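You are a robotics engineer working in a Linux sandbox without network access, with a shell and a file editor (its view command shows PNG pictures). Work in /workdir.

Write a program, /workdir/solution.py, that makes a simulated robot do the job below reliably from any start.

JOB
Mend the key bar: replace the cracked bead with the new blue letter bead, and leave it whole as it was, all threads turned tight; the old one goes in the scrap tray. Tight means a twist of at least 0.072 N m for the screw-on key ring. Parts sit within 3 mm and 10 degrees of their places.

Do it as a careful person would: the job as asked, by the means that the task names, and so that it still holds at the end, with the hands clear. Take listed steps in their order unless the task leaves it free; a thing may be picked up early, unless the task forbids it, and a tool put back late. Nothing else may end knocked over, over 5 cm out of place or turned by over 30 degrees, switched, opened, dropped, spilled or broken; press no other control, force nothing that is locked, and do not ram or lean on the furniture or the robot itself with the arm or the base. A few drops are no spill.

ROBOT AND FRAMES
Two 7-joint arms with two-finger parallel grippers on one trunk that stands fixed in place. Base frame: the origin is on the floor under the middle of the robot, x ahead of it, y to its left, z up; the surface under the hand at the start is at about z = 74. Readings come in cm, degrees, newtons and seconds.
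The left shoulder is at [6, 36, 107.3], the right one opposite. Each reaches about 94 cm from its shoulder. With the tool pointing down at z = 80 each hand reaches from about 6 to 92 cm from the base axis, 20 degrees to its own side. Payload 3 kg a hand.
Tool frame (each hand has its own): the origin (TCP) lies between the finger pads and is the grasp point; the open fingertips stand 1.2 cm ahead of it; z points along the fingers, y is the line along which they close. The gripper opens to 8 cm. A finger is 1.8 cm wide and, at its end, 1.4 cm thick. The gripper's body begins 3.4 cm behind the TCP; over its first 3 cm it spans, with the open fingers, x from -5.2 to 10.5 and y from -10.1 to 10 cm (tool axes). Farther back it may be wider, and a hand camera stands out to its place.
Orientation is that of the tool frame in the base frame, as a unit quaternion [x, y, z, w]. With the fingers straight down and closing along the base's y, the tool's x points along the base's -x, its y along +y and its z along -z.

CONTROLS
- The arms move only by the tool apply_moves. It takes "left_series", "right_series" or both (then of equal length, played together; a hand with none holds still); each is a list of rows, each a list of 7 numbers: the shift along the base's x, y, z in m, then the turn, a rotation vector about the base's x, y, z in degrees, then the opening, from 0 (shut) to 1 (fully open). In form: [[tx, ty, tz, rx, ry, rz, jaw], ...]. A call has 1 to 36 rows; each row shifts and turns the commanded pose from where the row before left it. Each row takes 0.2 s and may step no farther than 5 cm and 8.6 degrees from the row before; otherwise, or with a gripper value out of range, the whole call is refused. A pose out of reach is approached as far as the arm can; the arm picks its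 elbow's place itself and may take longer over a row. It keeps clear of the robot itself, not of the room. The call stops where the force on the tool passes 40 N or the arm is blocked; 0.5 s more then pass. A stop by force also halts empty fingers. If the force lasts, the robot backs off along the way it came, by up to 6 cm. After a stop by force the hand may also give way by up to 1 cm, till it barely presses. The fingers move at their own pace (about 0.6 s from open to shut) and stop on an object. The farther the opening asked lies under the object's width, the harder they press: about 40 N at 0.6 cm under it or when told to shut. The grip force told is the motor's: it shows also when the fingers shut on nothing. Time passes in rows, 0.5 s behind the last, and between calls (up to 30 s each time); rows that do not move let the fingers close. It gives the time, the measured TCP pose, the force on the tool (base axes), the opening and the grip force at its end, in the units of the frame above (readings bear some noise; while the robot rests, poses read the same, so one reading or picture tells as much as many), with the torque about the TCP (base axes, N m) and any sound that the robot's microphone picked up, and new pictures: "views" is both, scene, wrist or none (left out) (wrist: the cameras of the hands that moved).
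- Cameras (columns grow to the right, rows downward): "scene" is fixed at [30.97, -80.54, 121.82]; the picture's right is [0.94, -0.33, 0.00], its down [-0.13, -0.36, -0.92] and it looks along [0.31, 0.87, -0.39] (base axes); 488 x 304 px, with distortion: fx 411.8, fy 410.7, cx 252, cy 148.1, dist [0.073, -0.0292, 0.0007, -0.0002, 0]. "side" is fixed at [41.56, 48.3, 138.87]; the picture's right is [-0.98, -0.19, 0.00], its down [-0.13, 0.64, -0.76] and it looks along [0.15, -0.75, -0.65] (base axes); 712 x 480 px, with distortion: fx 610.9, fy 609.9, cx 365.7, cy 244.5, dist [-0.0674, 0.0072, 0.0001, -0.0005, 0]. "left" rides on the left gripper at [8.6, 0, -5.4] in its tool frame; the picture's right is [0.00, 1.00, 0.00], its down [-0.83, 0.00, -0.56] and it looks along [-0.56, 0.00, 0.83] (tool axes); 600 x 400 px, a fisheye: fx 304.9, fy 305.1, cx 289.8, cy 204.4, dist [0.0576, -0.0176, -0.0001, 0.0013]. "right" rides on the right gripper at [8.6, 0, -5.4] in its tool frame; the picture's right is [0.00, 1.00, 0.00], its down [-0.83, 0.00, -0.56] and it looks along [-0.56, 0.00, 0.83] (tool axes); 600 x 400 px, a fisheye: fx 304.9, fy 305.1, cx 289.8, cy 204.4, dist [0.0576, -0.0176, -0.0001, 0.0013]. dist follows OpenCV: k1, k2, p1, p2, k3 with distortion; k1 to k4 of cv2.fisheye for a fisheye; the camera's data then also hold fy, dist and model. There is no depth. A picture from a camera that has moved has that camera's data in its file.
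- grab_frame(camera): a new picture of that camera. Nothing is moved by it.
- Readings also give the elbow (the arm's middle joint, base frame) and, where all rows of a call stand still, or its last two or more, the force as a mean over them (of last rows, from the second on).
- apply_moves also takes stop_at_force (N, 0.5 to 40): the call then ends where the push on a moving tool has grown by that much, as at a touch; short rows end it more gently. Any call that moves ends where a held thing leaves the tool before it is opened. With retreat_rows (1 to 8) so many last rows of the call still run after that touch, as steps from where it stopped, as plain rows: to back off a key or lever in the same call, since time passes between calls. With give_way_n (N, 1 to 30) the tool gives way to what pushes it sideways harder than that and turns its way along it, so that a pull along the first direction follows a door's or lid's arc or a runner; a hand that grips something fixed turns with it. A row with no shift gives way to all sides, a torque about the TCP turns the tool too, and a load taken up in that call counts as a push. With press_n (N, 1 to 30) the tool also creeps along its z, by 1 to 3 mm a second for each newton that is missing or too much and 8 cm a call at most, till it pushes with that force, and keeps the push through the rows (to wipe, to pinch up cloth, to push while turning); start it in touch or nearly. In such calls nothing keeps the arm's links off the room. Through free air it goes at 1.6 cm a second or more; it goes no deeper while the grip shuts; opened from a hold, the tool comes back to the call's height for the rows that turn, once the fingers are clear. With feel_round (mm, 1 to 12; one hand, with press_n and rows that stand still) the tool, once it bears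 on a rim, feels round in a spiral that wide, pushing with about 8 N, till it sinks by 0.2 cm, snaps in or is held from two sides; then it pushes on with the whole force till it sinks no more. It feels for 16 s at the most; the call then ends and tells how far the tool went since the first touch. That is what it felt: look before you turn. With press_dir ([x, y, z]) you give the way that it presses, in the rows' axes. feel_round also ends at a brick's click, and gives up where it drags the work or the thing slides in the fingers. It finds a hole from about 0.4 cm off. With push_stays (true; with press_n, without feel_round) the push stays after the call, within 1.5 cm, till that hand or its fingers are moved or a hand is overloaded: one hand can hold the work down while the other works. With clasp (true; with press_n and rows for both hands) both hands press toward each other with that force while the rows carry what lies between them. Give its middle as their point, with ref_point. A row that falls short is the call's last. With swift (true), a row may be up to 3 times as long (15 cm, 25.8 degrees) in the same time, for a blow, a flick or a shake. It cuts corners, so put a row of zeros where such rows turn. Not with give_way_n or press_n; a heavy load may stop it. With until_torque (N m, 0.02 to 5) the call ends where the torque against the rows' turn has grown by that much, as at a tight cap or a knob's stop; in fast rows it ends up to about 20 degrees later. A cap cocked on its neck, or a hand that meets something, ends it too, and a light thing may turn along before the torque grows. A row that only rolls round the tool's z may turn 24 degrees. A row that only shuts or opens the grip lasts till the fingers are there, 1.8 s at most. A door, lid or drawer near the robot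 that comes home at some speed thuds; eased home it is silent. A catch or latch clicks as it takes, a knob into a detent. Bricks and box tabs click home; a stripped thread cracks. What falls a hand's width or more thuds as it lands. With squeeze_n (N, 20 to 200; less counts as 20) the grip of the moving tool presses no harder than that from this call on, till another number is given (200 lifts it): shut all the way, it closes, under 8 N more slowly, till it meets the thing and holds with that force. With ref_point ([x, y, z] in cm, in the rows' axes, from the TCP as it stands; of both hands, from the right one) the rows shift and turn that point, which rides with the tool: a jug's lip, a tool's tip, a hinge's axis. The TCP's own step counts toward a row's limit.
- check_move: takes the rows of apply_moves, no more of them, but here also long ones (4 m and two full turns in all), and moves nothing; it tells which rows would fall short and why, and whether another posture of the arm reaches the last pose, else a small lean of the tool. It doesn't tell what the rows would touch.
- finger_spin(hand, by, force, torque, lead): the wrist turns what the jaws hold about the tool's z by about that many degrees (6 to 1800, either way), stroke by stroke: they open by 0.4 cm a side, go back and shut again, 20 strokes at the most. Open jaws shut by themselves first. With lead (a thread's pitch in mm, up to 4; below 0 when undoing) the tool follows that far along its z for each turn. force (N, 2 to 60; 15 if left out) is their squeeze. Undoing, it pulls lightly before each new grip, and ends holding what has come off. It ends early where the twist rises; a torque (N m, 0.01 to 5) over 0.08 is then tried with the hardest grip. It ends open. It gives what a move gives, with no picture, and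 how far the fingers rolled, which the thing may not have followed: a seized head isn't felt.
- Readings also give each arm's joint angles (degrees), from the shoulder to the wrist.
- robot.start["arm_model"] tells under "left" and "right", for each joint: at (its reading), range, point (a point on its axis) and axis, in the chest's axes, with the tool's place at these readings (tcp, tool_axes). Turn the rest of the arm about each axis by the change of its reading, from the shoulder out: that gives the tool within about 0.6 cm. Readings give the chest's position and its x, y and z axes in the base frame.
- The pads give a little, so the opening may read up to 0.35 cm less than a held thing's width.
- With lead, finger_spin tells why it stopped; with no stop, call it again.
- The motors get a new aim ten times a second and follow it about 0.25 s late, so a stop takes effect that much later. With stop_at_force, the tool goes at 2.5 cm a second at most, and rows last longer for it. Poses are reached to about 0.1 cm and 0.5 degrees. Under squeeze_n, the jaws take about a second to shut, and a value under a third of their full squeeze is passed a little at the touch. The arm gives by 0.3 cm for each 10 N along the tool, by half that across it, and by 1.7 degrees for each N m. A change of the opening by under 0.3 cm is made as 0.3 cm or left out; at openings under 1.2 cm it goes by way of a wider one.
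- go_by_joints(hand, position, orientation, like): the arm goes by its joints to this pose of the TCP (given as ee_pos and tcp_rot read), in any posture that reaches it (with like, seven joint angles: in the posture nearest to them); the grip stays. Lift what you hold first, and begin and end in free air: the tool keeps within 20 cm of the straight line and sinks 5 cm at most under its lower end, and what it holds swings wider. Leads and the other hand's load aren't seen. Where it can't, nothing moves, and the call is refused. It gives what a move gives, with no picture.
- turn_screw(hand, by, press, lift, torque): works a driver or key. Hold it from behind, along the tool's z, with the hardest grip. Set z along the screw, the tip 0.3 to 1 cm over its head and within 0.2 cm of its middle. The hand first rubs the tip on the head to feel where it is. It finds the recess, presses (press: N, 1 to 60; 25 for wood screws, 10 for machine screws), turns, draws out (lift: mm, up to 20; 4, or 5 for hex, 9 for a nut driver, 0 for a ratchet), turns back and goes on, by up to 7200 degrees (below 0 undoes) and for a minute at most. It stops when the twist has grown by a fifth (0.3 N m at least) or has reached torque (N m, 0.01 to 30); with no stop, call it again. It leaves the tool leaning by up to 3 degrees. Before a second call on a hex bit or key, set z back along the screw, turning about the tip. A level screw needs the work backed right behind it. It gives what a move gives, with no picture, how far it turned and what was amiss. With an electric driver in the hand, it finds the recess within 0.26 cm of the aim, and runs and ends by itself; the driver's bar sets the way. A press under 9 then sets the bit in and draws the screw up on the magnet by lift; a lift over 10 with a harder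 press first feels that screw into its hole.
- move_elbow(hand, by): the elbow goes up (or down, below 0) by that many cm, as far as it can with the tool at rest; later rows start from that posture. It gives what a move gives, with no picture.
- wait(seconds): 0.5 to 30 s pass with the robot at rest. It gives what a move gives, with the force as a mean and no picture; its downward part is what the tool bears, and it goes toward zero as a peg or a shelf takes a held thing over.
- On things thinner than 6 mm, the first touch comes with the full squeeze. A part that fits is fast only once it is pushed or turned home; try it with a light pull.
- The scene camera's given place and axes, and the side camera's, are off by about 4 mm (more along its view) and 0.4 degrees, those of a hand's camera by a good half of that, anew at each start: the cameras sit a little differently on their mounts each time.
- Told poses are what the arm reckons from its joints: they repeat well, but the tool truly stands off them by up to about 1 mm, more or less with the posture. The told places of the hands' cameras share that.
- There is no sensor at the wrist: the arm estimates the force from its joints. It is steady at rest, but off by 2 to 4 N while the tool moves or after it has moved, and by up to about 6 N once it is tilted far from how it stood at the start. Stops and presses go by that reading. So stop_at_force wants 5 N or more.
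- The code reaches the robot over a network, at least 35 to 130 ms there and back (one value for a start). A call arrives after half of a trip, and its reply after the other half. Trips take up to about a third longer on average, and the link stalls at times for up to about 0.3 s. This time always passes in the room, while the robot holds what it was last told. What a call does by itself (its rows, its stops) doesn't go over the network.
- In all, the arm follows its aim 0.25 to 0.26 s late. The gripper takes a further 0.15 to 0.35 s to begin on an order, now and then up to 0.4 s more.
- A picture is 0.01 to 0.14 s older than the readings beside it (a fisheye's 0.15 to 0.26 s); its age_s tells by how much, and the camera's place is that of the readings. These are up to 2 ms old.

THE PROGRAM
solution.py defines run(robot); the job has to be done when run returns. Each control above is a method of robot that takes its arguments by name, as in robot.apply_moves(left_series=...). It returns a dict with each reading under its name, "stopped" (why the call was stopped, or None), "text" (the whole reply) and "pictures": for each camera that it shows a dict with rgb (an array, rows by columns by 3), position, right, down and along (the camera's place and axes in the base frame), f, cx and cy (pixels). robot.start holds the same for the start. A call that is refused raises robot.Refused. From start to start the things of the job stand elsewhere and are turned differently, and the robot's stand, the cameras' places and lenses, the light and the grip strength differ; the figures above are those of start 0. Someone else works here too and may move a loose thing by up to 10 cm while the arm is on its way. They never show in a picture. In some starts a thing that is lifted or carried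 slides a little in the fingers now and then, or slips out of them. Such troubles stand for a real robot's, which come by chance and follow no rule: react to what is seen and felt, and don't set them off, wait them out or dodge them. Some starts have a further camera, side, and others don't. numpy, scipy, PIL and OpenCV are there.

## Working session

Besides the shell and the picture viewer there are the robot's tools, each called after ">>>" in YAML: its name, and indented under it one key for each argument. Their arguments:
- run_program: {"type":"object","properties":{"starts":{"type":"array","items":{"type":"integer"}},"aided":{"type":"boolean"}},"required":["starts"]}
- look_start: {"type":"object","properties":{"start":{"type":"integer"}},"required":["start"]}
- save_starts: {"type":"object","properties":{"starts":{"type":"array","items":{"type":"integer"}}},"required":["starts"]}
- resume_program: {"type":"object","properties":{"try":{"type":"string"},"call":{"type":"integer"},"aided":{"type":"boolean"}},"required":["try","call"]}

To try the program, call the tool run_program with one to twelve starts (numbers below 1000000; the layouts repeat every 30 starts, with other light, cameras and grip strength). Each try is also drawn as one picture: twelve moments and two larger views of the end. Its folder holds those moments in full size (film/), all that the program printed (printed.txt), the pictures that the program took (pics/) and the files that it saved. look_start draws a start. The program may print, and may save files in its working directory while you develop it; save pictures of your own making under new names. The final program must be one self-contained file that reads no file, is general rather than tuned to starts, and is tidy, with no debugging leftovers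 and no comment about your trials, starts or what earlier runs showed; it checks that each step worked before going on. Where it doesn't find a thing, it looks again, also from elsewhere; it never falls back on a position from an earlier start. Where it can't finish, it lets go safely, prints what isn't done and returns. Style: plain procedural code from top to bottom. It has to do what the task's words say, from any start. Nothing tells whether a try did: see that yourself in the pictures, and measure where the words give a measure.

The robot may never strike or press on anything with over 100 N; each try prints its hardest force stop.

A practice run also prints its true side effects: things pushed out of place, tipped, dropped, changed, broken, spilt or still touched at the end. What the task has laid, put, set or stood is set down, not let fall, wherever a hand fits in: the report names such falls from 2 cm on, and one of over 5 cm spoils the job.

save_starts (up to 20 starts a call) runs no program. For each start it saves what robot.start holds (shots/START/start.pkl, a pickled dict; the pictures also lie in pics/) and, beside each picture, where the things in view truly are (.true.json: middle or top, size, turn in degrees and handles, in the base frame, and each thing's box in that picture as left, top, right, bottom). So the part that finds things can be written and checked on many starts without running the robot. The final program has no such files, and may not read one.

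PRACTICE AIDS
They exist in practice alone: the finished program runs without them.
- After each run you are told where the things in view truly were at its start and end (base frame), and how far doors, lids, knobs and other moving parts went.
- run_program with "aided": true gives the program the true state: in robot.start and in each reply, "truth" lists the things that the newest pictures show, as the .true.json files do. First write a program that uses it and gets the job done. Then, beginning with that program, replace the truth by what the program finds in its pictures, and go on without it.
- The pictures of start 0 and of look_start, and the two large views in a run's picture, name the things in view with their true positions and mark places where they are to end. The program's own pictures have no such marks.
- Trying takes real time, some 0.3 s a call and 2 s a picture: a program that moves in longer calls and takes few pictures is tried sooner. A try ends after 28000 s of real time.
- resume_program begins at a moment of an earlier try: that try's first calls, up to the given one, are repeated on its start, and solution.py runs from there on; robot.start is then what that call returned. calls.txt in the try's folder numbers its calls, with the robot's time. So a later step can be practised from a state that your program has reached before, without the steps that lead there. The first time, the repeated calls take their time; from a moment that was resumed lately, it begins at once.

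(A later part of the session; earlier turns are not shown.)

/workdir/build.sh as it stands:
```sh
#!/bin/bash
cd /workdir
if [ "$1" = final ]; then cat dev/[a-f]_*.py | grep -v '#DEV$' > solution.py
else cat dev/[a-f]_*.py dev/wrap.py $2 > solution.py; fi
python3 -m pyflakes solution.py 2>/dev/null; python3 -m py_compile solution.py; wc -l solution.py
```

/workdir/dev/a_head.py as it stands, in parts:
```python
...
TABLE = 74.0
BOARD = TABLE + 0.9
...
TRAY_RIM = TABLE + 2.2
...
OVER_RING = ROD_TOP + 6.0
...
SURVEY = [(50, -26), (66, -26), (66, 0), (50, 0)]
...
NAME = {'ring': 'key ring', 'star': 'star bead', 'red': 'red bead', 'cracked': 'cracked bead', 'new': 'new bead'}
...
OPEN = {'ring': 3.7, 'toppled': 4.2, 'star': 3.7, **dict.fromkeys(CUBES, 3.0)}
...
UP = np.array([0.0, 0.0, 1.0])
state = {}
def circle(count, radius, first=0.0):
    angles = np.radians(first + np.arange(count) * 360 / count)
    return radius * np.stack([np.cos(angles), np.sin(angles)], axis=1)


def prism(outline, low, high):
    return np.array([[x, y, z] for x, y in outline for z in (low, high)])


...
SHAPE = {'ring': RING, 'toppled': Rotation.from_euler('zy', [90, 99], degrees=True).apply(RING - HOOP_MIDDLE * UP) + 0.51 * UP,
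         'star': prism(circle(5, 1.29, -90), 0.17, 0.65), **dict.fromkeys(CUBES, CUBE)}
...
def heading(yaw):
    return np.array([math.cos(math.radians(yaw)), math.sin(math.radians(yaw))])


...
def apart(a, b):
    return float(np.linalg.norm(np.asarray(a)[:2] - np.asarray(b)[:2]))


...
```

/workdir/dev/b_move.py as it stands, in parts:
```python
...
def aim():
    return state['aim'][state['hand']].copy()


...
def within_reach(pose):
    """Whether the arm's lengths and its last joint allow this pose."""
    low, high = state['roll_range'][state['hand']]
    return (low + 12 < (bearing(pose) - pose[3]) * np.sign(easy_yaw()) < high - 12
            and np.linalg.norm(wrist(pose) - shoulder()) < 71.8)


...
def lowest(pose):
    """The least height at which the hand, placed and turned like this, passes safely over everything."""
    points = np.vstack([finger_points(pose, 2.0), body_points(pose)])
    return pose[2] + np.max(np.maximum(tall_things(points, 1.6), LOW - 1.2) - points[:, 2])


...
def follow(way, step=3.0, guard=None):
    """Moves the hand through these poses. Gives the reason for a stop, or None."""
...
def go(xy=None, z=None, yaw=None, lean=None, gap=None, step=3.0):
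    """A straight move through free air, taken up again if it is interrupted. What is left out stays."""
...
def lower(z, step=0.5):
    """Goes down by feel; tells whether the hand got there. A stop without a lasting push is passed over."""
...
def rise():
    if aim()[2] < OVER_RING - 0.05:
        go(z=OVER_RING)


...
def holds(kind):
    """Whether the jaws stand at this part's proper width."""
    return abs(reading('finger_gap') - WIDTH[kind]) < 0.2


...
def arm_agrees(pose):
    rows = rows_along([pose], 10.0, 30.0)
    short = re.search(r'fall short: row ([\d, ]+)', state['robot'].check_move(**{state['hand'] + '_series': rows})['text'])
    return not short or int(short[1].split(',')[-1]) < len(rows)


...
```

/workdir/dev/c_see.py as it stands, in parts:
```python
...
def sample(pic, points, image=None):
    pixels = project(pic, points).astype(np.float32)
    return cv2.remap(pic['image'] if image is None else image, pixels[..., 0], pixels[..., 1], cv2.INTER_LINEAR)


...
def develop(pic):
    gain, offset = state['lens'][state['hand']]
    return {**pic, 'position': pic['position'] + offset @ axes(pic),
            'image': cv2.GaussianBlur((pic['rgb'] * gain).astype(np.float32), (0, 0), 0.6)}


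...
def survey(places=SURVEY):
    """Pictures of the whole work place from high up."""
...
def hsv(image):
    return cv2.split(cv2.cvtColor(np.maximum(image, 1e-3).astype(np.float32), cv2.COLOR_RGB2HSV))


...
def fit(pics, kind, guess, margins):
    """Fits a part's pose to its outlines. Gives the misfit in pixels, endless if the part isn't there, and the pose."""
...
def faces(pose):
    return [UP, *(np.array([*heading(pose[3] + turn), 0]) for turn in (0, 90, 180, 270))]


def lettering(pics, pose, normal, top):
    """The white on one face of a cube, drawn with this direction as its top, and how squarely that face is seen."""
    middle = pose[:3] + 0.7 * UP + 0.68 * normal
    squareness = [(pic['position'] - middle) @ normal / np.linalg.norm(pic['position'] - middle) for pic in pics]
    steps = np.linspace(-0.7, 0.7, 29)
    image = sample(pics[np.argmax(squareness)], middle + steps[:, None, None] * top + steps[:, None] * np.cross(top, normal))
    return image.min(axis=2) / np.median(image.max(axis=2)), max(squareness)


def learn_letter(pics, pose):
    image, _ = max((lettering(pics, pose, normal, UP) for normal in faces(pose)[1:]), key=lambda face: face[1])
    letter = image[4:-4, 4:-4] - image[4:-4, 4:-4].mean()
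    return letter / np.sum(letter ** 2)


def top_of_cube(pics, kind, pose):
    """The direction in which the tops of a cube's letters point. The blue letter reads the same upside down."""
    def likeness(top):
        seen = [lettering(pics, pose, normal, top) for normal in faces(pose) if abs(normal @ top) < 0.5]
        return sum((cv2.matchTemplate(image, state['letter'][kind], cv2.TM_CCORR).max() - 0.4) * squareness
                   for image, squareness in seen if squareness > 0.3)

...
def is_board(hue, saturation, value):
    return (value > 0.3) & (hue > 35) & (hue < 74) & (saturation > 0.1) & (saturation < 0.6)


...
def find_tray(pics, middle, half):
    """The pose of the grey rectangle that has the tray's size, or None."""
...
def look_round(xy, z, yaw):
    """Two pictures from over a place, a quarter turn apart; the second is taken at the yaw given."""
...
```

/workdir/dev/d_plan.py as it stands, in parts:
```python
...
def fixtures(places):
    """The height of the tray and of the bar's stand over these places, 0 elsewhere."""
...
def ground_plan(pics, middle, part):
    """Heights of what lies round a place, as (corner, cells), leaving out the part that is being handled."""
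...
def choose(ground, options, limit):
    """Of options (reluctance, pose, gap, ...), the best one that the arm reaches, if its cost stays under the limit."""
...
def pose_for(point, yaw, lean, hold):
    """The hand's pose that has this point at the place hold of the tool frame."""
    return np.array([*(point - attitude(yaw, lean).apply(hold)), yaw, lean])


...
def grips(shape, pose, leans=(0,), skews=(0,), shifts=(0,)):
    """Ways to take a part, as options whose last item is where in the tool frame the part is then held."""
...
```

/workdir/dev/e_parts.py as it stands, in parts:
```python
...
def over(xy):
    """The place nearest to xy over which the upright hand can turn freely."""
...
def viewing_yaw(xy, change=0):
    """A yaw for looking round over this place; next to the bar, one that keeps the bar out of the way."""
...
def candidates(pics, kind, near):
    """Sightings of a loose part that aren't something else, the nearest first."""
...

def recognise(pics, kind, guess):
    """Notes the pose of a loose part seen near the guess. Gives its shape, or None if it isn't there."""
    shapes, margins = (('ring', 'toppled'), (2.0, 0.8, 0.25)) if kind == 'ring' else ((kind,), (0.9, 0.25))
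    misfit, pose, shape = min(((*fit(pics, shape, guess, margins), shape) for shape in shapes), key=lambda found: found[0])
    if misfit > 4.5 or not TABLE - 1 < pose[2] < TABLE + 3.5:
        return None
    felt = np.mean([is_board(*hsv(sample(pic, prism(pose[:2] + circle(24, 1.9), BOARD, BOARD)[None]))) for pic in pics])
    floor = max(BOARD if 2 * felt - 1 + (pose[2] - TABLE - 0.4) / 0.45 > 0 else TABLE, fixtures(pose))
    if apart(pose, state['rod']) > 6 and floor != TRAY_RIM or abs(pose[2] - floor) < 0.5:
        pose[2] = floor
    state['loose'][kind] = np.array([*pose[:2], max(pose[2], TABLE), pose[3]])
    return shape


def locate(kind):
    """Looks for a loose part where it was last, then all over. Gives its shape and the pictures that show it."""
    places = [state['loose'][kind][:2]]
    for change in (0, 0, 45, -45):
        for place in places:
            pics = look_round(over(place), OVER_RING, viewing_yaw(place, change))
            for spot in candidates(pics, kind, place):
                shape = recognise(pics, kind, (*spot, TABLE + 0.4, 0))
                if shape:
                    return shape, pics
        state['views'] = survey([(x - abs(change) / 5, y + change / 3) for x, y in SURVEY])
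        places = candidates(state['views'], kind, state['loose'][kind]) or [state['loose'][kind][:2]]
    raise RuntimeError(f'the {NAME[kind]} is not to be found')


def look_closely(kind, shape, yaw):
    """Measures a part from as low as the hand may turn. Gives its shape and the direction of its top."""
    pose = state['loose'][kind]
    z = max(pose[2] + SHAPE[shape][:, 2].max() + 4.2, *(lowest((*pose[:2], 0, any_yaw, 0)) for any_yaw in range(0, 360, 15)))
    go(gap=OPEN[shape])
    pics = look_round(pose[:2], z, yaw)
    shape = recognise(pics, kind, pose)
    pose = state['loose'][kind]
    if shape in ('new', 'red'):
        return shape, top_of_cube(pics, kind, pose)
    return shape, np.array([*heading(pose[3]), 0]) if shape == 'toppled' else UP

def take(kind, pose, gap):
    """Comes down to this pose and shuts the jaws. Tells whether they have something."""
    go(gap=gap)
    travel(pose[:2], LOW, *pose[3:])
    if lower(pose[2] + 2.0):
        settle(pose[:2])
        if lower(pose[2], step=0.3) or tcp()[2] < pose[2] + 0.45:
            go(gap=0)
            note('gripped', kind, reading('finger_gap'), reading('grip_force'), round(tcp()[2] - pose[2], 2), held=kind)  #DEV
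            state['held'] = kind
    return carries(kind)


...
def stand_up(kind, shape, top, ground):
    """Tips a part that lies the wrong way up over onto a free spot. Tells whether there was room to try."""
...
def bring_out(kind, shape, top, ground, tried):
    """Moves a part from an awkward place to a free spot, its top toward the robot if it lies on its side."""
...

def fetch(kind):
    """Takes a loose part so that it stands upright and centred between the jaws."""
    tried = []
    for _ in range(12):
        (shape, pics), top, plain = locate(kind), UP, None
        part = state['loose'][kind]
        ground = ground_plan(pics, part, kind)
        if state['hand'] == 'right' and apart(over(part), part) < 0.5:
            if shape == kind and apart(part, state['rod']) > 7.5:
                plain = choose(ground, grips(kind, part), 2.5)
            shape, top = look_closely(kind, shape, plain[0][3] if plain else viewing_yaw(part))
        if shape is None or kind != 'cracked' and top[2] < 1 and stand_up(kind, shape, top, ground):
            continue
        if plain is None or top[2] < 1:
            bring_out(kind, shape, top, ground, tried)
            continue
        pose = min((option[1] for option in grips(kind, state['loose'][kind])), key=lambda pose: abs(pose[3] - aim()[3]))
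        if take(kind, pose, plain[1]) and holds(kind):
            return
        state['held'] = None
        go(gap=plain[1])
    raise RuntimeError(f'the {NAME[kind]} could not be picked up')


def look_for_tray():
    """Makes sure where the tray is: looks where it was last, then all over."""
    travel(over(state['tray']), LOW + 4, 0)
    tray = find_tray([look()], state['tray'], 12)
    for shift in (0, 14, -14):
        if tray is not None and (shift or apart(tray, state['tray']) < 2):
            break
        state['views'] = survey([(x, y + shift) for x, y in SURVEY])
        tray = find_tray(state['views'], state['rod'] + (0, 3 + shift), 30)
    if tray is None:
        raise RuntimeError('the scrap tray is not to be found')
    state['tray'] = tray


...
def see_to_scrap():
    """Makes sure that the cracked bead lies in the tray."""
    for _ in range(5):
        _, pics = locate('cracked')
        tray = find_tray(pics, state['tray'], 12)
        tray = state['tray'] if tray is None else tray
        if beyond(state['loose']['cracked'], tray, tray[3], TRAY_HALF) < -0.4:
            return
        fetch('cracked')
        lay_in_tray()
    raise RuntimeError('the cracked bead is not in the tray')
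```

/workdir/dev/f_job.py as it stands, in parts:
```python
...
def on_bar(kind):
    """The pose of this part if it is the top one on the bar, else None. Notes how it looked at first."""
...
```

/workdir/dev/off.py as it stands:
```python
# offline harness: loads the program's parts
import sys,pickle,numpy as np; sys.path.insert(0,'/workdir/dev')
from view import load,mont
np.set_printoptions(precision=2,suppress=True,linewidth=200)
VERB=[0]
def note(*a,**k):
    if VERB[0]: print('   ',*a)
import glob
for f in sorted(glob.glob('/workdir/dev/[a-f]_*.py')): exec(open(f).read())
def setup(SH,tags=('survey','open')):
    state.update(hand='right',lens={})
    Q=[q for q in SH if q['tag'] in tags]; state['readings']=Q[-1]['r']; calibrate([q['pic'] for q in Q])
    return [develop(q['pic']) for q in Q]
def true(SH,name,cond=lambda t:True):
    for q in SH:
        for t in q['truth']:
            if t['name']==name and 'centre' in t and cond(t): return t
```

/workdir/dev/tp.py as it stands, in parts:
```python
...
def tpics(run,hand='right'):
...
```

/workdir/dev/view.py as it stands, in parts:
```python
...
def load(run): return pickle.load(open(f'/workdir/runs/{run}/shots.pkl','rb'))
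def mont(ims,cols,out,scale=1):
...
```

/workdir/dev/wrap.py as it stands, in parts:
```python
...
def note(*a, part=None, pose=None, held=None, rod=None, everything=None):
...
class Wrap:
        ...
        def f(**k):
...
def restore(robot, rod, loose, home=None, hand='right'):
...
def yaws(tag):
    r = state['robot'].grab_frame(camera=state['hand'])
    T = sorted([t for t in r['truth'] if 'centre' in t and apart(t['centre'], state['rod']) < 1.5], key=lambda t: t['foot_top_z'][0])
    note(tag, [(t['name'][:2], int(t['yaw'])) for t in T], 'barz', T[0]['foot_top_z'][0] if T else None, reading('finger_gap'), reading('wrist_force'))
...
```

View /workdir/v/a.png

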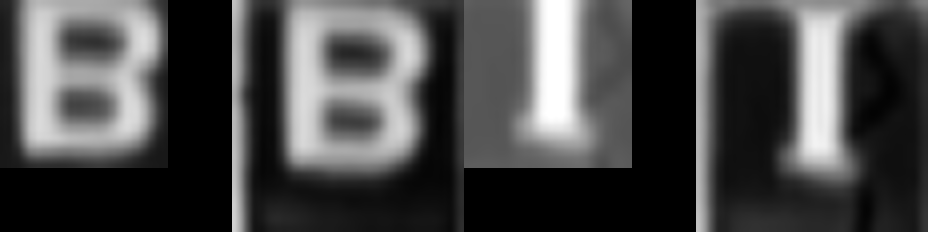

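```bash
cd /workdir && python3 - <<'E'
s=open('/workdir/dev/c_see.py').read()
def rep(a,b,c=1):
    global s
    assert a in s, a
    s=s.replace(a,b,c)
rep("middle = pose[:3] + 0.7 * UP + 0.68 * normal","middle = pose[:3] + 0.55 * UP + (0.68, 0.68, 0.85) * normal")
rep("steps = np.linspace(-0.7, 0.7, 29)","steps = np.linspace(-0.75, 0.75, 31)")
rep("letter = image[4:-4, 4:-4] - image[4:-4, 4:-4].mean()","letter = image[5:-5, 5:-5] - image[5:-5, 5:-5].mean()")
open('/workdir/dev/c_see.py','w').write(s)
s=open('/workdir/dev/e_parts.py').read()
i=s.index('def recognise('); j=s.index('def take(')
s=s[:i]+'''def recognise(pics, kind, guess):
    """Notes the pose of a loose part seen near the guess. Gives its shape and the direction of its top, or None."""
    shapes, margins = (('ring', 'toppled'), (2.0, 0.8, 0.25)) if kind == 'ring' else ((kind,), (0.9, 0.25))
    misfit, pose, shape = min(((*fit(pics, shape, guess, margins), shape) for shape in shapes), key=lambda found: found[0])
    if misfit > 4.5 or not TABLE - 1 < pose[2] < TABLE + 3.5:
        return None
    top = top_of_cube(pics, kind, pose) if kind in ('new', 'red') else faces(pose)[shape == 'toppled']
    felt = np.mean([is_board(*hsv(sample(pic, prism(pose[:2] + circle(24, 1.9), BOARD, BOARD)[None]))) for pic in pics])
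    floor = max(BOARD if 2 * felt - 1 + (pose[2] - TABLE - 0.4) / 0.45 > 0 else TABLE, fixtures(pose))
    if apart(pose, state['rod']) > 6 and floor != TRAY_RIM or abs(pose[2] - floor) < 0.5:
        pose[2] = floor
    state['loose'][kind] = np.array([*pose[:2], max(pose[2], TABLE), pose[3]])
    return shape, top


def locate(kind):
    """Looks for a loose part where it was last, then all over. Gives the pictures that show it, its shape and its top."""
    places = [state['loose'][kind][:2]]
    for change in (0, 0, 45, -45):
        for place in places:
            pics = look_round(over(place), OVER_RING, viewing_yaw(place, change))
            for spot in candidates(pics, kind, place):
                found = recognise(pics, kind, (*spot, TABLE + 0.4, 0))
                if found:
                    return pics, *found
        state['views'] = survey([(x - abs(change) / 5, y + change / 3) for x, y in SURVEY])
        places = candidates(state['views'], kind, state['loose'][kind]) or [state['loose'][kind][:2]]
    raise RuntimeError(f'the {NAME[kind]} is not to be found')


def look_closely(kind, shape, yaw):
    """Recognises a part anew from as low as the hand may turn."""
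    pose = state['loose'][kind]
    z = max(pose[2] + SHAPE[shape][:, 2].max() + 4.2, *(lowest((*pose[:2], 0, any_yaw, 0)) for any_yaw in range(0, 360, 15)))
    go(gap=OPEN[shape])
    return recognise(look_round(pose[:2], z, yaw), kind, pose)


'''+s[j:]
i=s.index('def fetch('); j=s.index('def look_for_tray(')
s=s[:i]+'''def fetch(kind):
    """Takes a loose part so that it stands upright and centred between the jaws."""
    tried = []
    for _ in range(12):
        pics, shape, top = locate(kind)
        part, plain = state['loose'][kind], None
        ground = ground_plan(pics, part, kind)
        if state['hand'] == 'right' and apart(over(part), part) < 0.5:
            if shape == kind and apart(part, state['rod']) > 7.5:
                plain = choose(ground, grips(kind, part), 2.5)
            found = look_closely(kind, shape, plain[0][3] if plain else viewing_yaw(part))
            if found is None:
                continue
            shape, top = found
            if top[2] < 1 and stand_up(kind, shape, top, ground):
                continue
        if plain is None or top[2] < 1:
            bring_out(kind, shape, top, ground, tried)
            continue
        pose = min((option[1] for option in grips(kind, state['loose'][kind])), key=lambda pose: abs(pose[3] - aim()[3]))
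        if take(kind, pose, plain[1]) and holds(kind):
            return
        state['held'] = None
        go(gap=plain[1])
    raise RuntimeError(f'the {NAME[kind]} could not be picked up')


'''+s[j:]
rep("_, pics = locate('cracked')\n        tray = find_tray(pics, state['tray'], 12)","tray = find_tray(locate('cracked')[0], state['tray'], 12)")
open('/workdir/dev/e_parts.py','w').write(s)
E
cat > /tmp/t.py <<'E'
exec(open('/workdir/dev/tp.py').read())
import re
def learn(P,rod):
    K=sorted(P); ks=[k for k in K if abs(P[k]['position'][2]-95)<.3 and apart(P[k]['position'],rod)<9.5]; L={}
    for kind,z in (('red',83.7),('cracked',82.3)):
        for a,b in zip(ks[0:12:2],ks[1:12:2]):
            pics=[develop(P[k]) for k in (a,b)]
            m,pose=fit(pics,kind,(*rod,z,90),(0.4,0.15))
            if m<2 and abs(pose[2]-z)<.5 and (kind=='red' or a>last) and (kind!='red' or a>ks[0]): L['red' if kind=='red' else 'new']=learn_letter(pics,pose); last=a; break
    return L
ims=[]
for run in ('015_start7','015_start14','012_start17','015_start16','012_start16','015_start4','015_start13'):
    P=tpics(run); K=sorted(P); log=open(f'runs/{run}/log.txt').read()
    rod=np.array([float(x) for x in re.findall(r'-?\d+\.\d*',re.search(r' rod \[(.*?)\]',log)[1])])
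    try: state['letter']=L=learn(P,rod)
    except Exception as e: print(run,e); continue
    if run=='015_start7': pickle.dump(L,open('dev/letters.pkl','wb'))
    ims+=[np.clip(128+l/l.std()*60,0,255).astype(np.uint8) for l in L.values()]
    seen=set()
    for l in log.split('\n'):
        m=re.search(r'fit (new|red) \[(.*?)\].*tilt(\d+)',l)
        if not m or m[1] not in L: continue
        pose=np.array([float(x) for x in m[2].split()])
        if pose[2]>77: continue
        for a,b in zip(K,K[1:]):
            if a in seen or b-a>3 or abs(P[a]['position'][2]-P[b]['position'][2])>.3 or max(apart(P[k]['position'],pose) for k in (a,b))>12 or apart(P[a]['position'],P[b]['position'])<8: continue
            pics=[develop(P[k]) for k in (a,b)]
            mis,p=fit(pics,m[1],pose,(.9,.25))
            if mis<3 and apart(p,pose)<.03 and abs(p[2]-pose[2])<.03:
                seen.add(a); VERB[0]=1; print(run,a,'z',P[a]['position'][2].round(),'tilt',m[3],end=''); top_of_cube(pics,m[1],p); VERB[0]=0; break
mont(ims,14,'v/a.png',4)
E
python3 /tmp/t.py
```

```text
015_start7 247 z 98.0 tilt 0    letters new [ 0.03 -0.27 -0.46 -0.37 -0.46  0.02]
015_start7 276 z 98.0 tilt 0    letters new [ 0.   -0.24 -0.31 -0.35 -0.35  0.  ]
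015_start7 283 z 85.0 tilt 0    letters new [ 0.85 -0.34 -0.39 -0.46 -0.41  0.85]
015_start7 322 z 98.0 tilt 0    letters red [-0.09 -0.43 -0.43 -0.37 -0.42  0.01]
015_start7 330 z 85.0 tilt 0    letters red [ 1.07 -0.23 -0.2  -0.24 -0.2   0.93]
015_start14 271 z 98.0 tilt 0    letters new [ 0.   -0.4  -0.35 -0.33 -0.4   0.  ]
015_start14 294 z 98.0 tilt 90    letters new [-0.11  0.4  -0.25  0.35 -0.25 -0.12]
015_start14 317 z 98.0 tilt 90    letters new [-0.11 -0.25  0.35 -0.25  0.37 -0.12]
015_start14 346 z 98.0 tilt 90    letters new [-0.12  0.43 -0.28  0.37 -0.29 -0.13]
015_start14 368 z 98.0 tilt 90    letters new [-0.1  -0.26  0.32 -0.26  0.35 -0.12]
015_start14 397 z 98.0 tilt 90    letters new [-0.23  0.43 -0.4   0.38 -0.4  -0.24]
015_start14 419 z 98.0 tilt 90    letters new [-0.11 -0.25  0.35 -0.25  0.37 -0.13]
015_start14 442 z 98.0 tilt 180    letters new [ 0.07 -0.37 -0.52 -0.35 -0.46  0.05]
015_start14 449 z 85.0 tilt 180    letters new [ 0.94 -0.39 -0.47 -0.35 -0.43  0.95]
015_start14 490 z 98.0 tilt 0    letters red [-0.01 -0.44 -0.38 -0.37 -0.49 -0.1 ]
015_start14 497 z 85.0 tilt 0    letters red [ 1.08 -0.32 -0.19 -0.2  -0.25  0.93]
012_start17 247 z 98.0 tilt 90    letters new [-0.19 -0.32  0.34 -0.33  0.33 -0.25]
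012_start17 271 z 98.0 tilt 0    letters new [ 0.14 -0.46 -0.54 -0.43 -0.44  0.08]
012_start17 278 z 85.0 tilt 0    letters new [ 0.94 -0.41 -0.48 -0.38 -0.45  0.97]
012_start17 315 z 98.0 tilt 0    letters red [-0.02 -0.43 -0.44 -0.41 -0.43  0.02]
012_start17 323 z 85.0 tilt 0    letters red [ 1.19 -0.23 -0.35 -0.3  -0.3   1.06]
015_start16 241 z 98.0 tilt 90    letters new [ 0.    0.29 -0.27  0.28 -0.2   0.  ]
015_start16 271 z 98.0 tilt 90    letters new [ 0.   -0.19  0.36 -0.23  0.38  0.  ]
015_start4 268 z 98.0 tilt 0    letters new [ 0.15 -0.49 -0.55 -0.5  -0.44  0.1 ]
015_start4 275 z 86.0 tilt 0    letters new [ 1.02 -0.37 -0.41 -0.45 -0.37  1.02]
015_start4 314 z 98.0 tilt 0    letters red [-0.04 -0.46 -0.49 -0.49 -0.45  0.01]
015_start4 322 z 85.0 tilt 0    letters red [ 1.13 -0.19 -0.35 -0.32 -0.23  1.06]
015_start13 237 z 98.0 tilt 0    letters new [ 0.   -0.39 -0.37 -0.3  -0.36  0.  ]
015_start13 260 z 98.0 tilt 0    letters new [ 0.   -0.35 -0.37 -0.31 -0.28  0.  ]
015_start13 267 z 85.0 tilt 0    letters new [ 0.97 -0.43 -0.43 -0.33 -0.39  0.98]
015_start13 223 z 98.0 tilt 0    letters red [ 0.   -0.33 -0.33 -0.32 -0.33  0.  ]
015_start13 308 z 85.0 tilt 0    letters red [ 1.06 -0.27 -0.32 -0.33 -0.26  1.01]
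```

View /workdir/v/a.png

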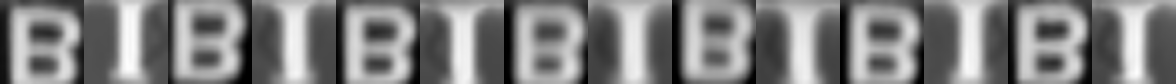

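```bash
cd /workdir && cat > /tmp/coll.py <<'E'
exec(open('/workdir/dev/tp.py').read())
import re
D=[]
for d in sorted(glob.glob('runs/01[125]_start*')):
    run=d[5:]
    try: P=tpics(run)
    except Exception: continue
    K=sorted(P); log=open(f'runs/{run}/log.txt').read()
    m=re.search(r' rod \[(.*?)\]',log)
    if not m: continue
    rod=np.array([float(x) for x in re.findall(r'-?\d+\.\d*',m[1])])
    ks=[k for k in K if abs(P[k]['position'][2]-95)<.3 and apart(P[k]['position'],rod)<9.5]
    if len(ks)<6: continue
    bar=None
    for a,b in zip(ks[2:8:2],ks[3:8:2]):
        pics=[develop(P[k]) for k in (a,b)]; mis,pose=fit(pics,'red',(*rod,83.7,90),(0.4,0.15))
        if mis<2 and abs(pose[2]-83.5)<.4: bar=(pics,pose); break
    close=[]
    for l in log.split('\n'):
        m=re.search(r'fit (red) \[(.*?)\].*tilt(\d+)',l)
        if not m: continue
        pose=np.array([float(x) for x in m[2].split()])
        if pose[2]>77 or close: continue
        for a,b in zip(K,K[1:]):
            if b-a>3 or P[a]['position'][2]>88 or abs(P[a]['position'][2]-P[b]['position'][2])>.3 or max(apart(P[k]['position'],pose) for k in (a,b))>10 or apart(P[a]['position'],P[b]['position'])<8: continue
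            pics=[develop(P[k]) for k in (a,b)]; mis,p=fit(pics,'red',pose,(.9,.25))
            if mis<3: close=(pics,p); break
    if bar and close:
        for pics in (bar[0],close[0]):
            for p in pics: p['rgb']=np.zeros((400,600,0))
        D.append((run,bar,close))
pickle.dump(D,open('/tmp/D.pkl','wb')); print(len(D))
E
python3 /tmp/coll.py
cat > /tmp/t.py <<'E'
exec(open('/workdir/dev/tp.py').read())
D=pickle.load(open('/tmp/D.pkl','rb'))
def lettering(pics, pose, normal, top):
    middle = pose[:3] + 0.55 * UP + (0.68, 0.68, 0.85) * normal
    squareness = [(pic['position'] - middle) @ normal / np.linalg.norm(pic['position'] - middle) for pic in pics]
    steps = np.linspace(-0.8, 0.8, 33)
    image = sample(pics[np.argmax(squareness)], middle + steps[:, None, None] * top + steps[:, None] * np.cross(top, normal))
    return image.min(axis=2) / np.median(image.max(axis=2)), max(squareness)
def learn(pics,pose,h=11):
    image, _ = max((lettering(pics, pose, normal, UP) for normal in faces(pose)[1:]), key=lambda face: face[1])
    r,c=np.unravel_index(cv2.matchTemplate(image, np.pad(np.ones((19,17),np.float32)*.4,((2,2),(3,3)))-.25, cv2.TM_CCORR).argmax(),(11,11))
    return image[r:r+23,c:c+23]
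ims=[];ims2=[];ims3=[]
for run,bar,(pics,pose) in D:
    T=learn(*bar); ims.append(np.clip(T*220,0,255).astype(np.uint8)); out=[]
    F=sorted([lettering(pics,pose,n,UP) for n in faces(pose)[1:]],key=lambda f:-f[1])[:2]
    ims2.append(np.clip(F[0][0]*220,0,255).astype(np.uint8));ims3.append(np.clip(F[1][0]*220,0,255).astype(np.uint8))
    for im,sq in F:
        out+=[sq,*[cv2.matchTemplate(im,np.ascontiguousarray(t),cv2.TM_CCOEFF_NORMED).max() for t in (T,T[::-1,::-1],np.rot90(T))]]
    print(run,np.array(out))
mont(ims+ims2+ims3,len(D),'v/a.png',3)
E
python3 /tmp/t.py
```

```text
13
011_start0 [0.6  0.97 0.85 0.43 0.6  0.97 0.89 0.45]
011_start5 [0.6  0.96 0.89 0.49 0.6  0.96 0.88 0.49]
012_start17 [0.61 0.94 0.86 0.44 0.61 0.98 0.88 0.38]
012_start19 [0.62 0.99 0.85 0.38 0.62 0.97 0.83 0.38]
012_start9 [0.61 0.95 0.87 0.39 0.61 0.95 0.87 0.37]
015_start11 [0.6  0.96 0.83 0.4  0.59 0.94 0.84 0.41]
015_start13 [0.59 0.94 0.87 0.44 0.59 0.95 0.88 0.43]
015_start14 [0.6  0.95 0.87 0.46 0.6  0.97 0.88 0.43]
015_start18 [0.59 0.95 0.87 0.39 0.59 0.95 0.87 0.43]
015_start3 [0.61 0.93 0.84 0.51 0.6  0.96 0.87 0.49]
015_start4 [0.6  0.96 0.86 0.48 0.6  0.97 0.86 0.44]
015_start6 [0.6  0.94 0.85 0.43 0.6  0.96 0.87 0.45]
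015_start7 [0.61 0.96 0.85 0.34 0.61 0.95 0.83 0.4 ]
```

View /workdir/v/a.png

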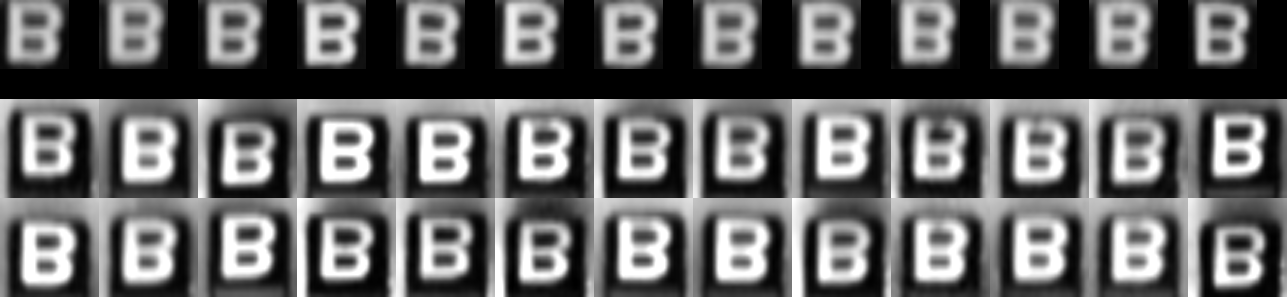

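```bash
cd /workdir && python3 - <<'E'
s=open('/workdir/dev/c_see.py').read()
def rep(a,b,c=1):
    global s
    assert a in s, a
    s=s.replace(a,b,c)
rep("steps = np.linspace(-0.75, 0.75, 31)","steps = np.linspace(-0.8, 0.8, 33)")
rep("""    letter = image[5:-5, 5:-5] - image[5:-5, 5:-5].mean()
    return letter / np.sum(letter ** 2)
""","""    return image[5:-5, 5:-5]
""")
rep("cv2.TM_CCORR).max() - 0.4)","cv2.TM_CCOEFF_NORMED).max() - 0.65)")
open('/workdir/dev/c_see.py','w').write(s)
E
cat > /tmp/t2.py <<'E'
exec(open('/workdir/dev/tp.py').read())
import re
def learn(P,rod):
    K=sorted(P); ks=[k for k in K if abs(P[k]['position'][2]-95)<.3 and apart(P[k]['position'],rod)<9.5]; L={}
    for kind,z in (('red',83.7),('cracked',82.3)):
        for a,b in zip(ks[0:12:2],ks[1:12:2]):
            pics=[develop(P[k]) for k in (a,b)]
            m,pose=fit(pics,kind,(*rod,z,90),(0.4,0.15))
            if m<2 and abs(pose[2]-z)<.5 and (kind=='red' or a>last) and (kind!='red' or a>ks[0]): L['red' if kind=='red' else 'new']=learn_letter(pics,pose); last=a; break
    return L
for run in ('015_start7','015_start14','012_start17','015_start16','015_start13'):
    P=tpics(run); K=sorted(P); log=open(f'runs/{run}/log.txt').read()
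    rod=np.array([float(x) for x in re.findall(r'-?\d+\.\d*',re.search(r' rod \[(.*?)\]',log)[1])])
    state['letter']=L=learn(P,rod)
    if run=='015_start7': pickle.dump(L,open('dev/letters.pkl','wb'))
    seen=set()
    for l in log.split('\n'):
        m=re.search(r'fit (new|red) \[(.*?)\].*tilt(\d+)',l)
        if not m or m[1] not in L: continue
        pose=np.array([float(x) for x in m[2].split()])
        if pose[2]>77: continue
        for a,b in zip(K,K[1:]):
            if a in seen or b-a>3 or abs(P[a]['position'][2]-P[b]['position'][2])>.3 or max(apart(P[k]['position'],pose) for k in (a,b))>12 or apart(P[a]['position'],P[b]['position'])<8: continue
            pics=[develop(P[k]) for k in (a,b)]
            mis,p=fit(pics,m[1],pose,(.9,.25))
            if mis<3 and apart(p,pose)<.03 and abs(p[2]-pose[2])<.03:
                seen.add(a); VERB[0]=1; print(run[9:],a,'z',P[a]['position'][2].round(),'tilt',m[3],end=''); top_of_cube(pics,m[1],p); VERB[0]=0; break
E
python3 /tmp/t2.py; tail -3 runs/015_start11/calls.txt | cut -c1-200; tail -5 runs/015_start11/log.txt | cut -c1-250; tail -12 runs/015_start14/log.txt | cut -c1-200 | head -4
```

```text
7 247 z 98.0 tilt 0    letters new [ 0.05 -0.21 -0.77 -0.61 -0.7   0.03]
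7 276 z 98.0 tilt 0    letters new [ 0.   -0.16 -0.44 -0.58 -0.52  0.  ]
7 283 z 85.0 tilt 0    letters new [ 0.36 -0.64 -0.58 -0.88 -0.66  0.35]
7 322 z 98.0 tilt 0    letters red [-0.22 -0.66 -0.65 -0.52 -0.69 -0.08]
7 330 z 85.0 tilt 0    letters red [ 0.37 -0.58 -0.57 -0.45 -0.55  0.25]
14 271 z 98.0 tilt 0    letters new [ 0.   -0.75 -0.52 -0.5  -0.66  0.  ]
14 294 z 98.0 tilt 90    letters new [-0.15  0.17 -0.47  0.1  -0.43 -0.21]
14 317 z 98.0 tilt 90    letters new [-0.16 -0.48  0.12 -0.44  0.16 -0.23]
14 346 z 98.0 tilt 90    letters new [-0.16  0.15 -0.51  0.11 -0.49 -0.23]
14 368 z 98.0 tilt 90    letters new [-0.14 -0.46  0.09 -0.44  0.17 -0.21]
14 397 z 98.0 tilt 90    letters new [-0.35  0.15 -0.68  0.11 -0.66 -0.42]
14 419 z 98.0 tilt 90    letters new [-0.15 -0.47  0.14 -0.43  0.17 -0.24]
14 442 z 98.0 tilt 180    letters new [ 0.08 -0.52 -0.95 -0.49 -0.73  0.03]
14 449 z 85.0 tilt 180    letters new [ 0.36 -0.75 -0.8  -0.61 -0.7   0.33]
14 490 z 98.0 tilt 0    letters red [-0.08 -0.6  -0.66 -0.56 -0.73 -0.24]
14 497 z 85.0 tilt 0    letters red [ 0.37 -0.64 -0.62 -0.62 -0.67  0.26]
17 247 z 98.0 tilt 90    letters new [-0.3  -0.6   0.06 -0.63  0.07 -0.42]
17 271 z 98.0 tilt 0    letters new [ 0.14 -0.81 -0.95 -0.73 -0.71  0.07]
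17 278 z 85.0 tilt 0    letters new [ 0.36 -0.72 -0.87 -0.69 -0.82  0.35]
17 315 z 98.0 tilt 0    letters red [-0.06 -0.63 -0.69 -0.54 -0.7  -0.03]
17 323 z 85.0 tilt 0    letters red [ 0.37 -0.67 -0.78 -0.68 -0.77  0.27]
16 241 z 98.0 tilt 90    letters new [ 0.    0.23 -0.5   0.2  -0.41  0.  ]
16 271 z 98.0 tilt 90    letters new [ 0.   -0.4   0.24 -0.43  0.24  0.  ]
13 237 z 98.0 tilt 0    letters new [ 0.   -0.71 -0.55 -0.49 -0.53  0.  ]
13 260 z 98.0 tilt 0    letters new [ 0.   -0.52 -0.69 -0.44 -0.47  0.  ]
13 267 z 85.0 tilt 0    letters new [ 0.34 -0.78 -0.76 -0.62 -0.69  0.3 ]
13 223 z 98.0 tilt 0    letters red [ 0.   -0.45 -0.46 -0.43 -0.47  0.  ]
13 308 z 85.0 tilt 0    letters red [ 0.34 -0.68 -0.85 -0.72 -0.76  0.28]
537 746.0 s apply_moves
538 746.1 s grab_frame
539 746.2 s grab_frame
740 #534 side 24 [-0.01 -0.01  0.  ] 1.41
740 #534 rod [73.54 -6.64]  ERR [ 0.04 -0.14] yaw-92.0 tilt0
746 #537 right [('bead b', -92.0, 0, 75.2), ('flower', -91.0, 0, 77.2), ('letter', -91.0, 0, 78.1), ('letter', -91.0, 0, 79.5), ('letter', -91.0, 0, 80.9), ('letter', 179.0, 0, 82.3), ('letter', -92.0, 0, 83.7), ('star b', -78.0, 0, 85.1), ('screw-',
746 #537 scene [('bead b', -92.0, 0, 75.2), ('flower', -91.0, 0, 77.2), ('letter', -91.0, 0, 78.1), ('letter', -91.0, 0, 79.5), ('letter', -91.0, 0, 80.9), ('letter', 179.0, 0, 82.3), ('letter', -92.0, 0, 83.7), ('star b', -78.0, 0, 85.1), ('screw-',
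746 #537 END
908 #627 spin [73.43 -1.41 87.75  0.23 -0.23] None ['stops so far: 1, the hardest at 40 N', 'fingers rolled: 180.0', 'strokes: 2']  HELD [ 0.17 -0.09 -1.65] yaw4.0 tilt0 BAR z75.2 yaw-94.0 tilt0
922 #633 spin [73.48 -1.46 87.65  0.    0.11] None ['stops so far: 1, the hardest at 40 N', 'fingers rolled: 180.0', 'strokes: 2']  HELD [-0.08 -0.04 -1.65] yaw-176.0 tilt0 BAR z75.2 yaw-94.0 tilt0
935 #639 spin [73.4  -1.39 87.68  0.11 -0.11] None ['stops so far: 1, the hardest at 40 N', 'fingers rolled: 180.0', 'strokes: 2']  HELD [ 0.2  -0.11 -1.68] yaw6.0 tilt0 BAR z75.2 yaw-94.0 tilt0
956 #645 spin [ 73.62  -1.45  87.71 120.25   0.06] the twist at the wrist rose to the torque asked for ['fingers rolled: 94.0', 'strokes: 3', 'stopped: the twist at the wrist rose to the torque asked 
```

```bash
cd /workdir && cat > dev/x_sq.py <<'E'
def DEVRUN(robot):
    restore(robot, (73.5,-6.55), {})
    on_bar('ring'); yaws('start')
    def at(z, yaw, back=0.0): return pose_for(np.array([*(state['rod'] - back * heading(yaw)), z]), yaw, -60, np.array([0, 0, 0.4]))
    p = at(83.7, 88, 4); note(within_reach(p), arm_agrees(p), p)
    go(xy=p[:2], yaw=88, lean=-60, gap=4.5); lower(p[2]); yaws('down')
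    for z, tw in ((85.5, 0), (83.7, 12), (83.7, 20), (83.7, -30), (85.5, 20), (85.5, -30)):
        if tw:
            follow([at(z, 88)], 1.0); go(gap=0); follow([at(z, 88 + tw)], 1.0); go(gap=4.5); yaws(f'twisted {z} {tw}')
        follow([at(z, 88)], 1.0); yaws('  placed')
        for k in range(2):
            go(gap=0); yaws('  squeezed'); robot.wait(seconds=2); yaws('  2s'); 
            if k == 0 and not tw: robot.grab_frame(camera='scene')
            go(gap=4.5); yaws('  open')
    follow([at(85.5, 88, 4)]); rise(); go(lean=0)
E
./build.sh dev dev/x_sq.py
```

```text
1300 solution.py
```

>>> resume_program:
  try: "015_start11"
  call: 537
  aided: true

```text
start 11: the program ran to its end; ended at 880 s after 137 calls; force stops 0; side effects: none; picture: runs/019_start11/film.png
truly, at the start (base frame, cm): bead bar middle [73.5, -6.5, 81.0], turned -90.0 degrees; flower bead middle [73.5, -6.5, 77.6], turned -90.0 degrees; letter bead middle [73.5, -6.5, 78.8], turned -90.0 degrees; letter bead middle [73.5, -6.5, 80.2], turned -90.0 degrees; letter bead middle [73.5, -6.5, 81.6], turned -90.0 degrees; letter bead middle [87.1, -0.8, 74.7], turned -139.0 degrees; letter bead middle [73.5, -6.5, 84.4], turned -90.0 degrees; star bead middle [73.6, -6.5, 85.5], turned -90.0 degrees; screw-on key ring middle [73.5, -6.6, 88.0], turned -90.0 degrees; cracked bead middle [73.5, -6.5, 83.0], turned -90.0 degrees; scrap tray top [71.5, 13.5, 74.4], turned -90.0 degrees; spare bead middle [70.5, -19.6, 75.6], turned -89.0 degrees; spare bead middle [70.5, -28.8, 75.6], turned -86.0 degrees; felt bead board middle [70.5, -26.5, 74.5], turned -90.0 degrees; capsule cup middle [60.5, -44.0, 75.3], turned -90.0 degrees; scrap tray middle [71.5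, 13.5, 75.1], turned -90.0 degrees
truly, at the end (base frame, cm): bead bar middle [73.5, -6.5, 81.0], turned -93.0 degrees; flower bead middle [73.4, -6.5, 77.6], turned -100.0 degrees; letter bead middle [73.5, -6.5, 78.8], turned -103.0 degrees; letter bead middle [73.5, -6.5, 80.2], turned -103.0 degrees; letter bead middle [73.5, -6.5, 81.6], turned -103.0 degrees; letter bead middle [73.5, -6.6, 83.0], turned 144.0 degrees; letter bead middle [73.5, -6.6, 84.4], turned -126.0 degrees; star bead middle [73.7, -6.6, 85.5], turned -117.0 degrees; screw-on key ring middle [73.5, -6.6, 88.0], turned -90.0 degrees; cracked bead middle [71.5, 13.4, 75.1], turned -179.0 degrees; scrap tray top [71.5, 13.5, 74.4], turned -90.0 degrees; spare bead middle [70.5, -19.6, 75.6], turned -89.0 degrees; felt bead board middle [70.5, -26.5, 74.5], turned -90.0 degrees; spare bead middle [70.5, -28.8, 75.6], turned -86.0 degrees; scrap tray middle [71.5, 13.5, 75.1], turned -90.0 degrees; leaflet middle [102.5, -16.1, 87.3], turned -91.0 degrees
```

```bash
cd /workdir && sed -E "s/\('[a-z]+', (-?[0-9]+)\)/\1/g" runs/019_start11/log.txt | cut -c1-150 | tail -52
```

```text
765 #19 True True [ 73.45 -11.02  83.9   88.   -60.  ]
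772 #22 down [-92, -91, -91, -91, -91, 179, -92, -78, -89] barz 75.2 4.5 [2.1, -0.9, -2.7]
774 #24   placed [-92, -91, -91, -91, -91, 179, -92, -78, -89] barz 75.2 4.5 [3.0, -0.8, -3.7]
776 #26   squeezed [-91, -91, -91, -91, -91, 179, -91, -78, -89] barz 75.2 2.38 [3.0, -0.7, -3.6]
778 #28   2s [-93, -93, -92, -92, -92, 178, -93, -78, -90] barz 75.2 2.38 [3.0, -0.7, -3.6]
780 #31   open [-93, -92, -92, -92, -92, 178, -93, -78, -90] barz 75.2 4.47 [2.8, -0.7, -3.6]
782 #33   squeezed [-92, -92, -92, -92, -92, 178, -92, -78, -90] barz 75.2 2.4 [2.7, -0.7, -3.4]
784 #35   2s [-92, -92, -92, -92, -92, 178, -92, -78, -90] barz 75.2 2.4 [2.7, -0.7, -3.4]
786 #37   open [-92, -92, -92, -92, -92, 178, -92, -78, -90] barz 75.2 4.5 [2.7, -0.7, -3.5]
791 #42 twisted 83.7 12 [-86, -81, -82, -81, -81, -171, -81, -67, -84] barz 75.2 4.5 [1.4, -0.4, -2.8]
792 #44   placed [-86, -81, -82, -81, -81, -171, -81, -67, -84] barz 75.2 4.5 [2.2, -0.4, -3.2]
793 #46   squeezed [-91, -88, -89, -89, -89, 178, -92, -80, -90] barz 75.2 1.38 [1.3, -0.8, -2.4]
796 #48   2s [-91, -88, -88, -88, -89, 178, -92, -80, -89] barz 75.2 1.38 [1.3, -0.8, -2.4]
797 #50   open [-91, -88, -88, -88, -89, 178, -92, -80, -89] barz 75.2 4.47 [2.0, -0.5, -3.0]
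799 #52   squeezed [-91, -88, -88, -88, -89, 178, -92, -81, -89] barz 75.2 1.38 [1.9, -0.5, -2.8]
802 #54   2s [-91, -88, -88, -89, -89, 178, -92, -81, -89] barz 75.2 1.38 [1.9, -0.5, -2.8]
803 #56   open [-91, -88, -88, -88, -89, 178, -92, -80, -89] barz 75.2 4.47 [2.0, -0.4, -3.0]
808 #61 twisted 83.7 20 [-87, -74, -75, -74, -74, -162, -73, -61, -85] barz 75.2 4.47 [2.0, -2.6, -1.9]
809 #63   placed [-87, -74, -75, -74, -74, -162, -73, -61, -85] barz 75.2 4.47 [0.1, -0.8, -2.8]
811 #65   squeezed [-88, -74, -75, -75, -75, 179, -91, -77, -85] barz 75.4 1.38 [0.8, -0.9, -2.4]
814 #67   2s [-89, -74, -75, -75, -75, 179, -91, -77, -86] barz 75.4 1.38 [0.8, -0.9, -2.4]
815 #69   open [-89, -75, -76, -76, -75, 178, -92, -77, -86] barz 75.2 4.47 [1.4, -1.2, -3.4]
816 #71   squeezed [-90, -75, -76, -76, -76, 178, -93, -78, -87] barz 75.2 1.4 [1.0, -1.2, -3.2]
819 #73   2s [-90, -75, -76, -76, -76, 178, -93, -78, -87] barz 75.2 1.4 [1.0, -1.2, -3.2]
820 #75   open [-90, -75, -76, -76, -76, 177, -93, -78, -87] barz 75.2 4.5 [1.3, -1.3, -3.3]
826 #80 twisted 83.7 -30 [-93, -98, -99, -99, -99, 148, -123, -108, -90] barz 75.2 4.5 [0.5, -0.9, -3.0]
827 #82   placed [-93, -98, -99, -99, -99, 148, -123, -108, -90] barz 75.2 4.5 [0.3, -0.9, -2.9]
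829 #84   squeezed [-92, -98, -99, -99, -99, 149, -122, -107, -89] barz 75.2 1.85 [0.7, -1.2, -3.0]
832 #86   2s [-92, -98, -99, -99, -99, 149, -122, -107, -89] barz 75.2 1.85 [0.7, -1.2, -3.0]
833 #88   open [-92, -97, -98, -99, -99, 149, -122, -107, -89] barz 75.2 4.45 [1.0, -1.3, -3.2]
835 #90   squeezed [-92, -97, -98, -98, -98, 149, -122, -107, -89] barz 75.2 1.85 [1.0, -1.2, -3.2]
837 #92   2s [-92, -97, -98, -98, -98, 149, -122, -107, -89] barz 75.2 1.85 [1.0, -1.2, -3.2]
838 #94   open [-92, -97, -98, -98, -98, 149, -121, -107, -89] barz 75.2 4.45 [0.9, -1.4, -3.3]
844 #99 twisted 85.5 20 [-86, -91, -92, -92, -92, 163, -107, -86, -83] barz 75.2 4.47 [0.0, -2.3, -3.4]
845 #101   placed [-86, -91, -92, -92, -92, 163, -107, -86, -83] barz 75.2 4.47 [3.0, -1.2, -3.4]
847 #103   squeezed [-86, -91, -92, -92, -92, 163, -107, -86, -84] barz 75.2 2.33 [2.8, -1.1, -3.1]
850 #105   2s [-87, -91, -92, -92, -92, 163, -107, -87, -84] barz 75.2 2.33 [2.8, -1.1, -3.1]
851 #107   open [-87, -91, -92, -92, -92, 163, -107, -87, -84] barz 75.2 4.53 [2.6, -1.4, -2.8]
852 #109   squeezed [-87, -91, -92, -92, -92, 163, -107, -87, -84] barz 75.2 2.33 [2.7, -1.3, -2.4]
855 #111   2s [-87, -91, -92, -92, -92, 163, -107, -87, -84] barz 75.2 2.33 [2.7, -1.3, -2.4]
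856 #113   open [-87, -91, -92, -92, -92, 163, -107, -87, -84] barz 75.2 4.53 [2.6, -1.3, -2.8]
862 #118 twisted 85.5 -30 [-94, -101, -104, -104, -104, 144, -126, -117, -91] barz 75.2 4.53 [1.4, -1.0, -2.8]
863 #120   placed [-94, -101, -104, -104, -104, 144, -126, -117, -91] barz 75.2 4.53 [1.0, -0.7, -2.9]
865 #122   squeezed [-93, -100, -103, -103, -103, 144, -126, -117, -90] barz 75.2 2.38 [0.4, -0.7, -2.9]
868 #124   2s [-93, -100, -103, -103, -103, 144, -126, -117, -90] barz 75.2 2.38 [0.4, -0.7, -2.9]
869 #126   open [-93, -100, -103, -103, -103, 144, -126, -117, -90] barz 75.2 4.47 [0.4, -0.8, -2.9]
871 #128   squeezed [-93, -100, -103, -103, -103, 144, -126, -117, -90] barz 75.2 2.38 [0.7, -0.9, -3.2]
874 #130   2s [-93, -100, -103, -103, -103, 144, -126, -117, -90] barz 75.2 2.38 [0.7, -0.9, -3.2]
875 #132   open [-93, -100, -103, -103, -103, 144, -126, -117, -90] barz 75.2 4.47 [0.4, -1.0, -3.2]
880 #135 right [('bead b', -93.0, 0, 75.2), ('flower', -100.0, 0, 77.2), ('letter', -103.0, 0, 78.1), ('letter', -103.0, 0, 79.5), ('letter', -103.0, 
880 #135 scene [('bead b', -93.0, 0, 75.2), ('flower', -100.0, 0, 77.2), ('letter', -103.0, 0, 78.1), ('letter', -103.0, 0, 79.5), ('letter', -103.0, 
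880 #135 END
```

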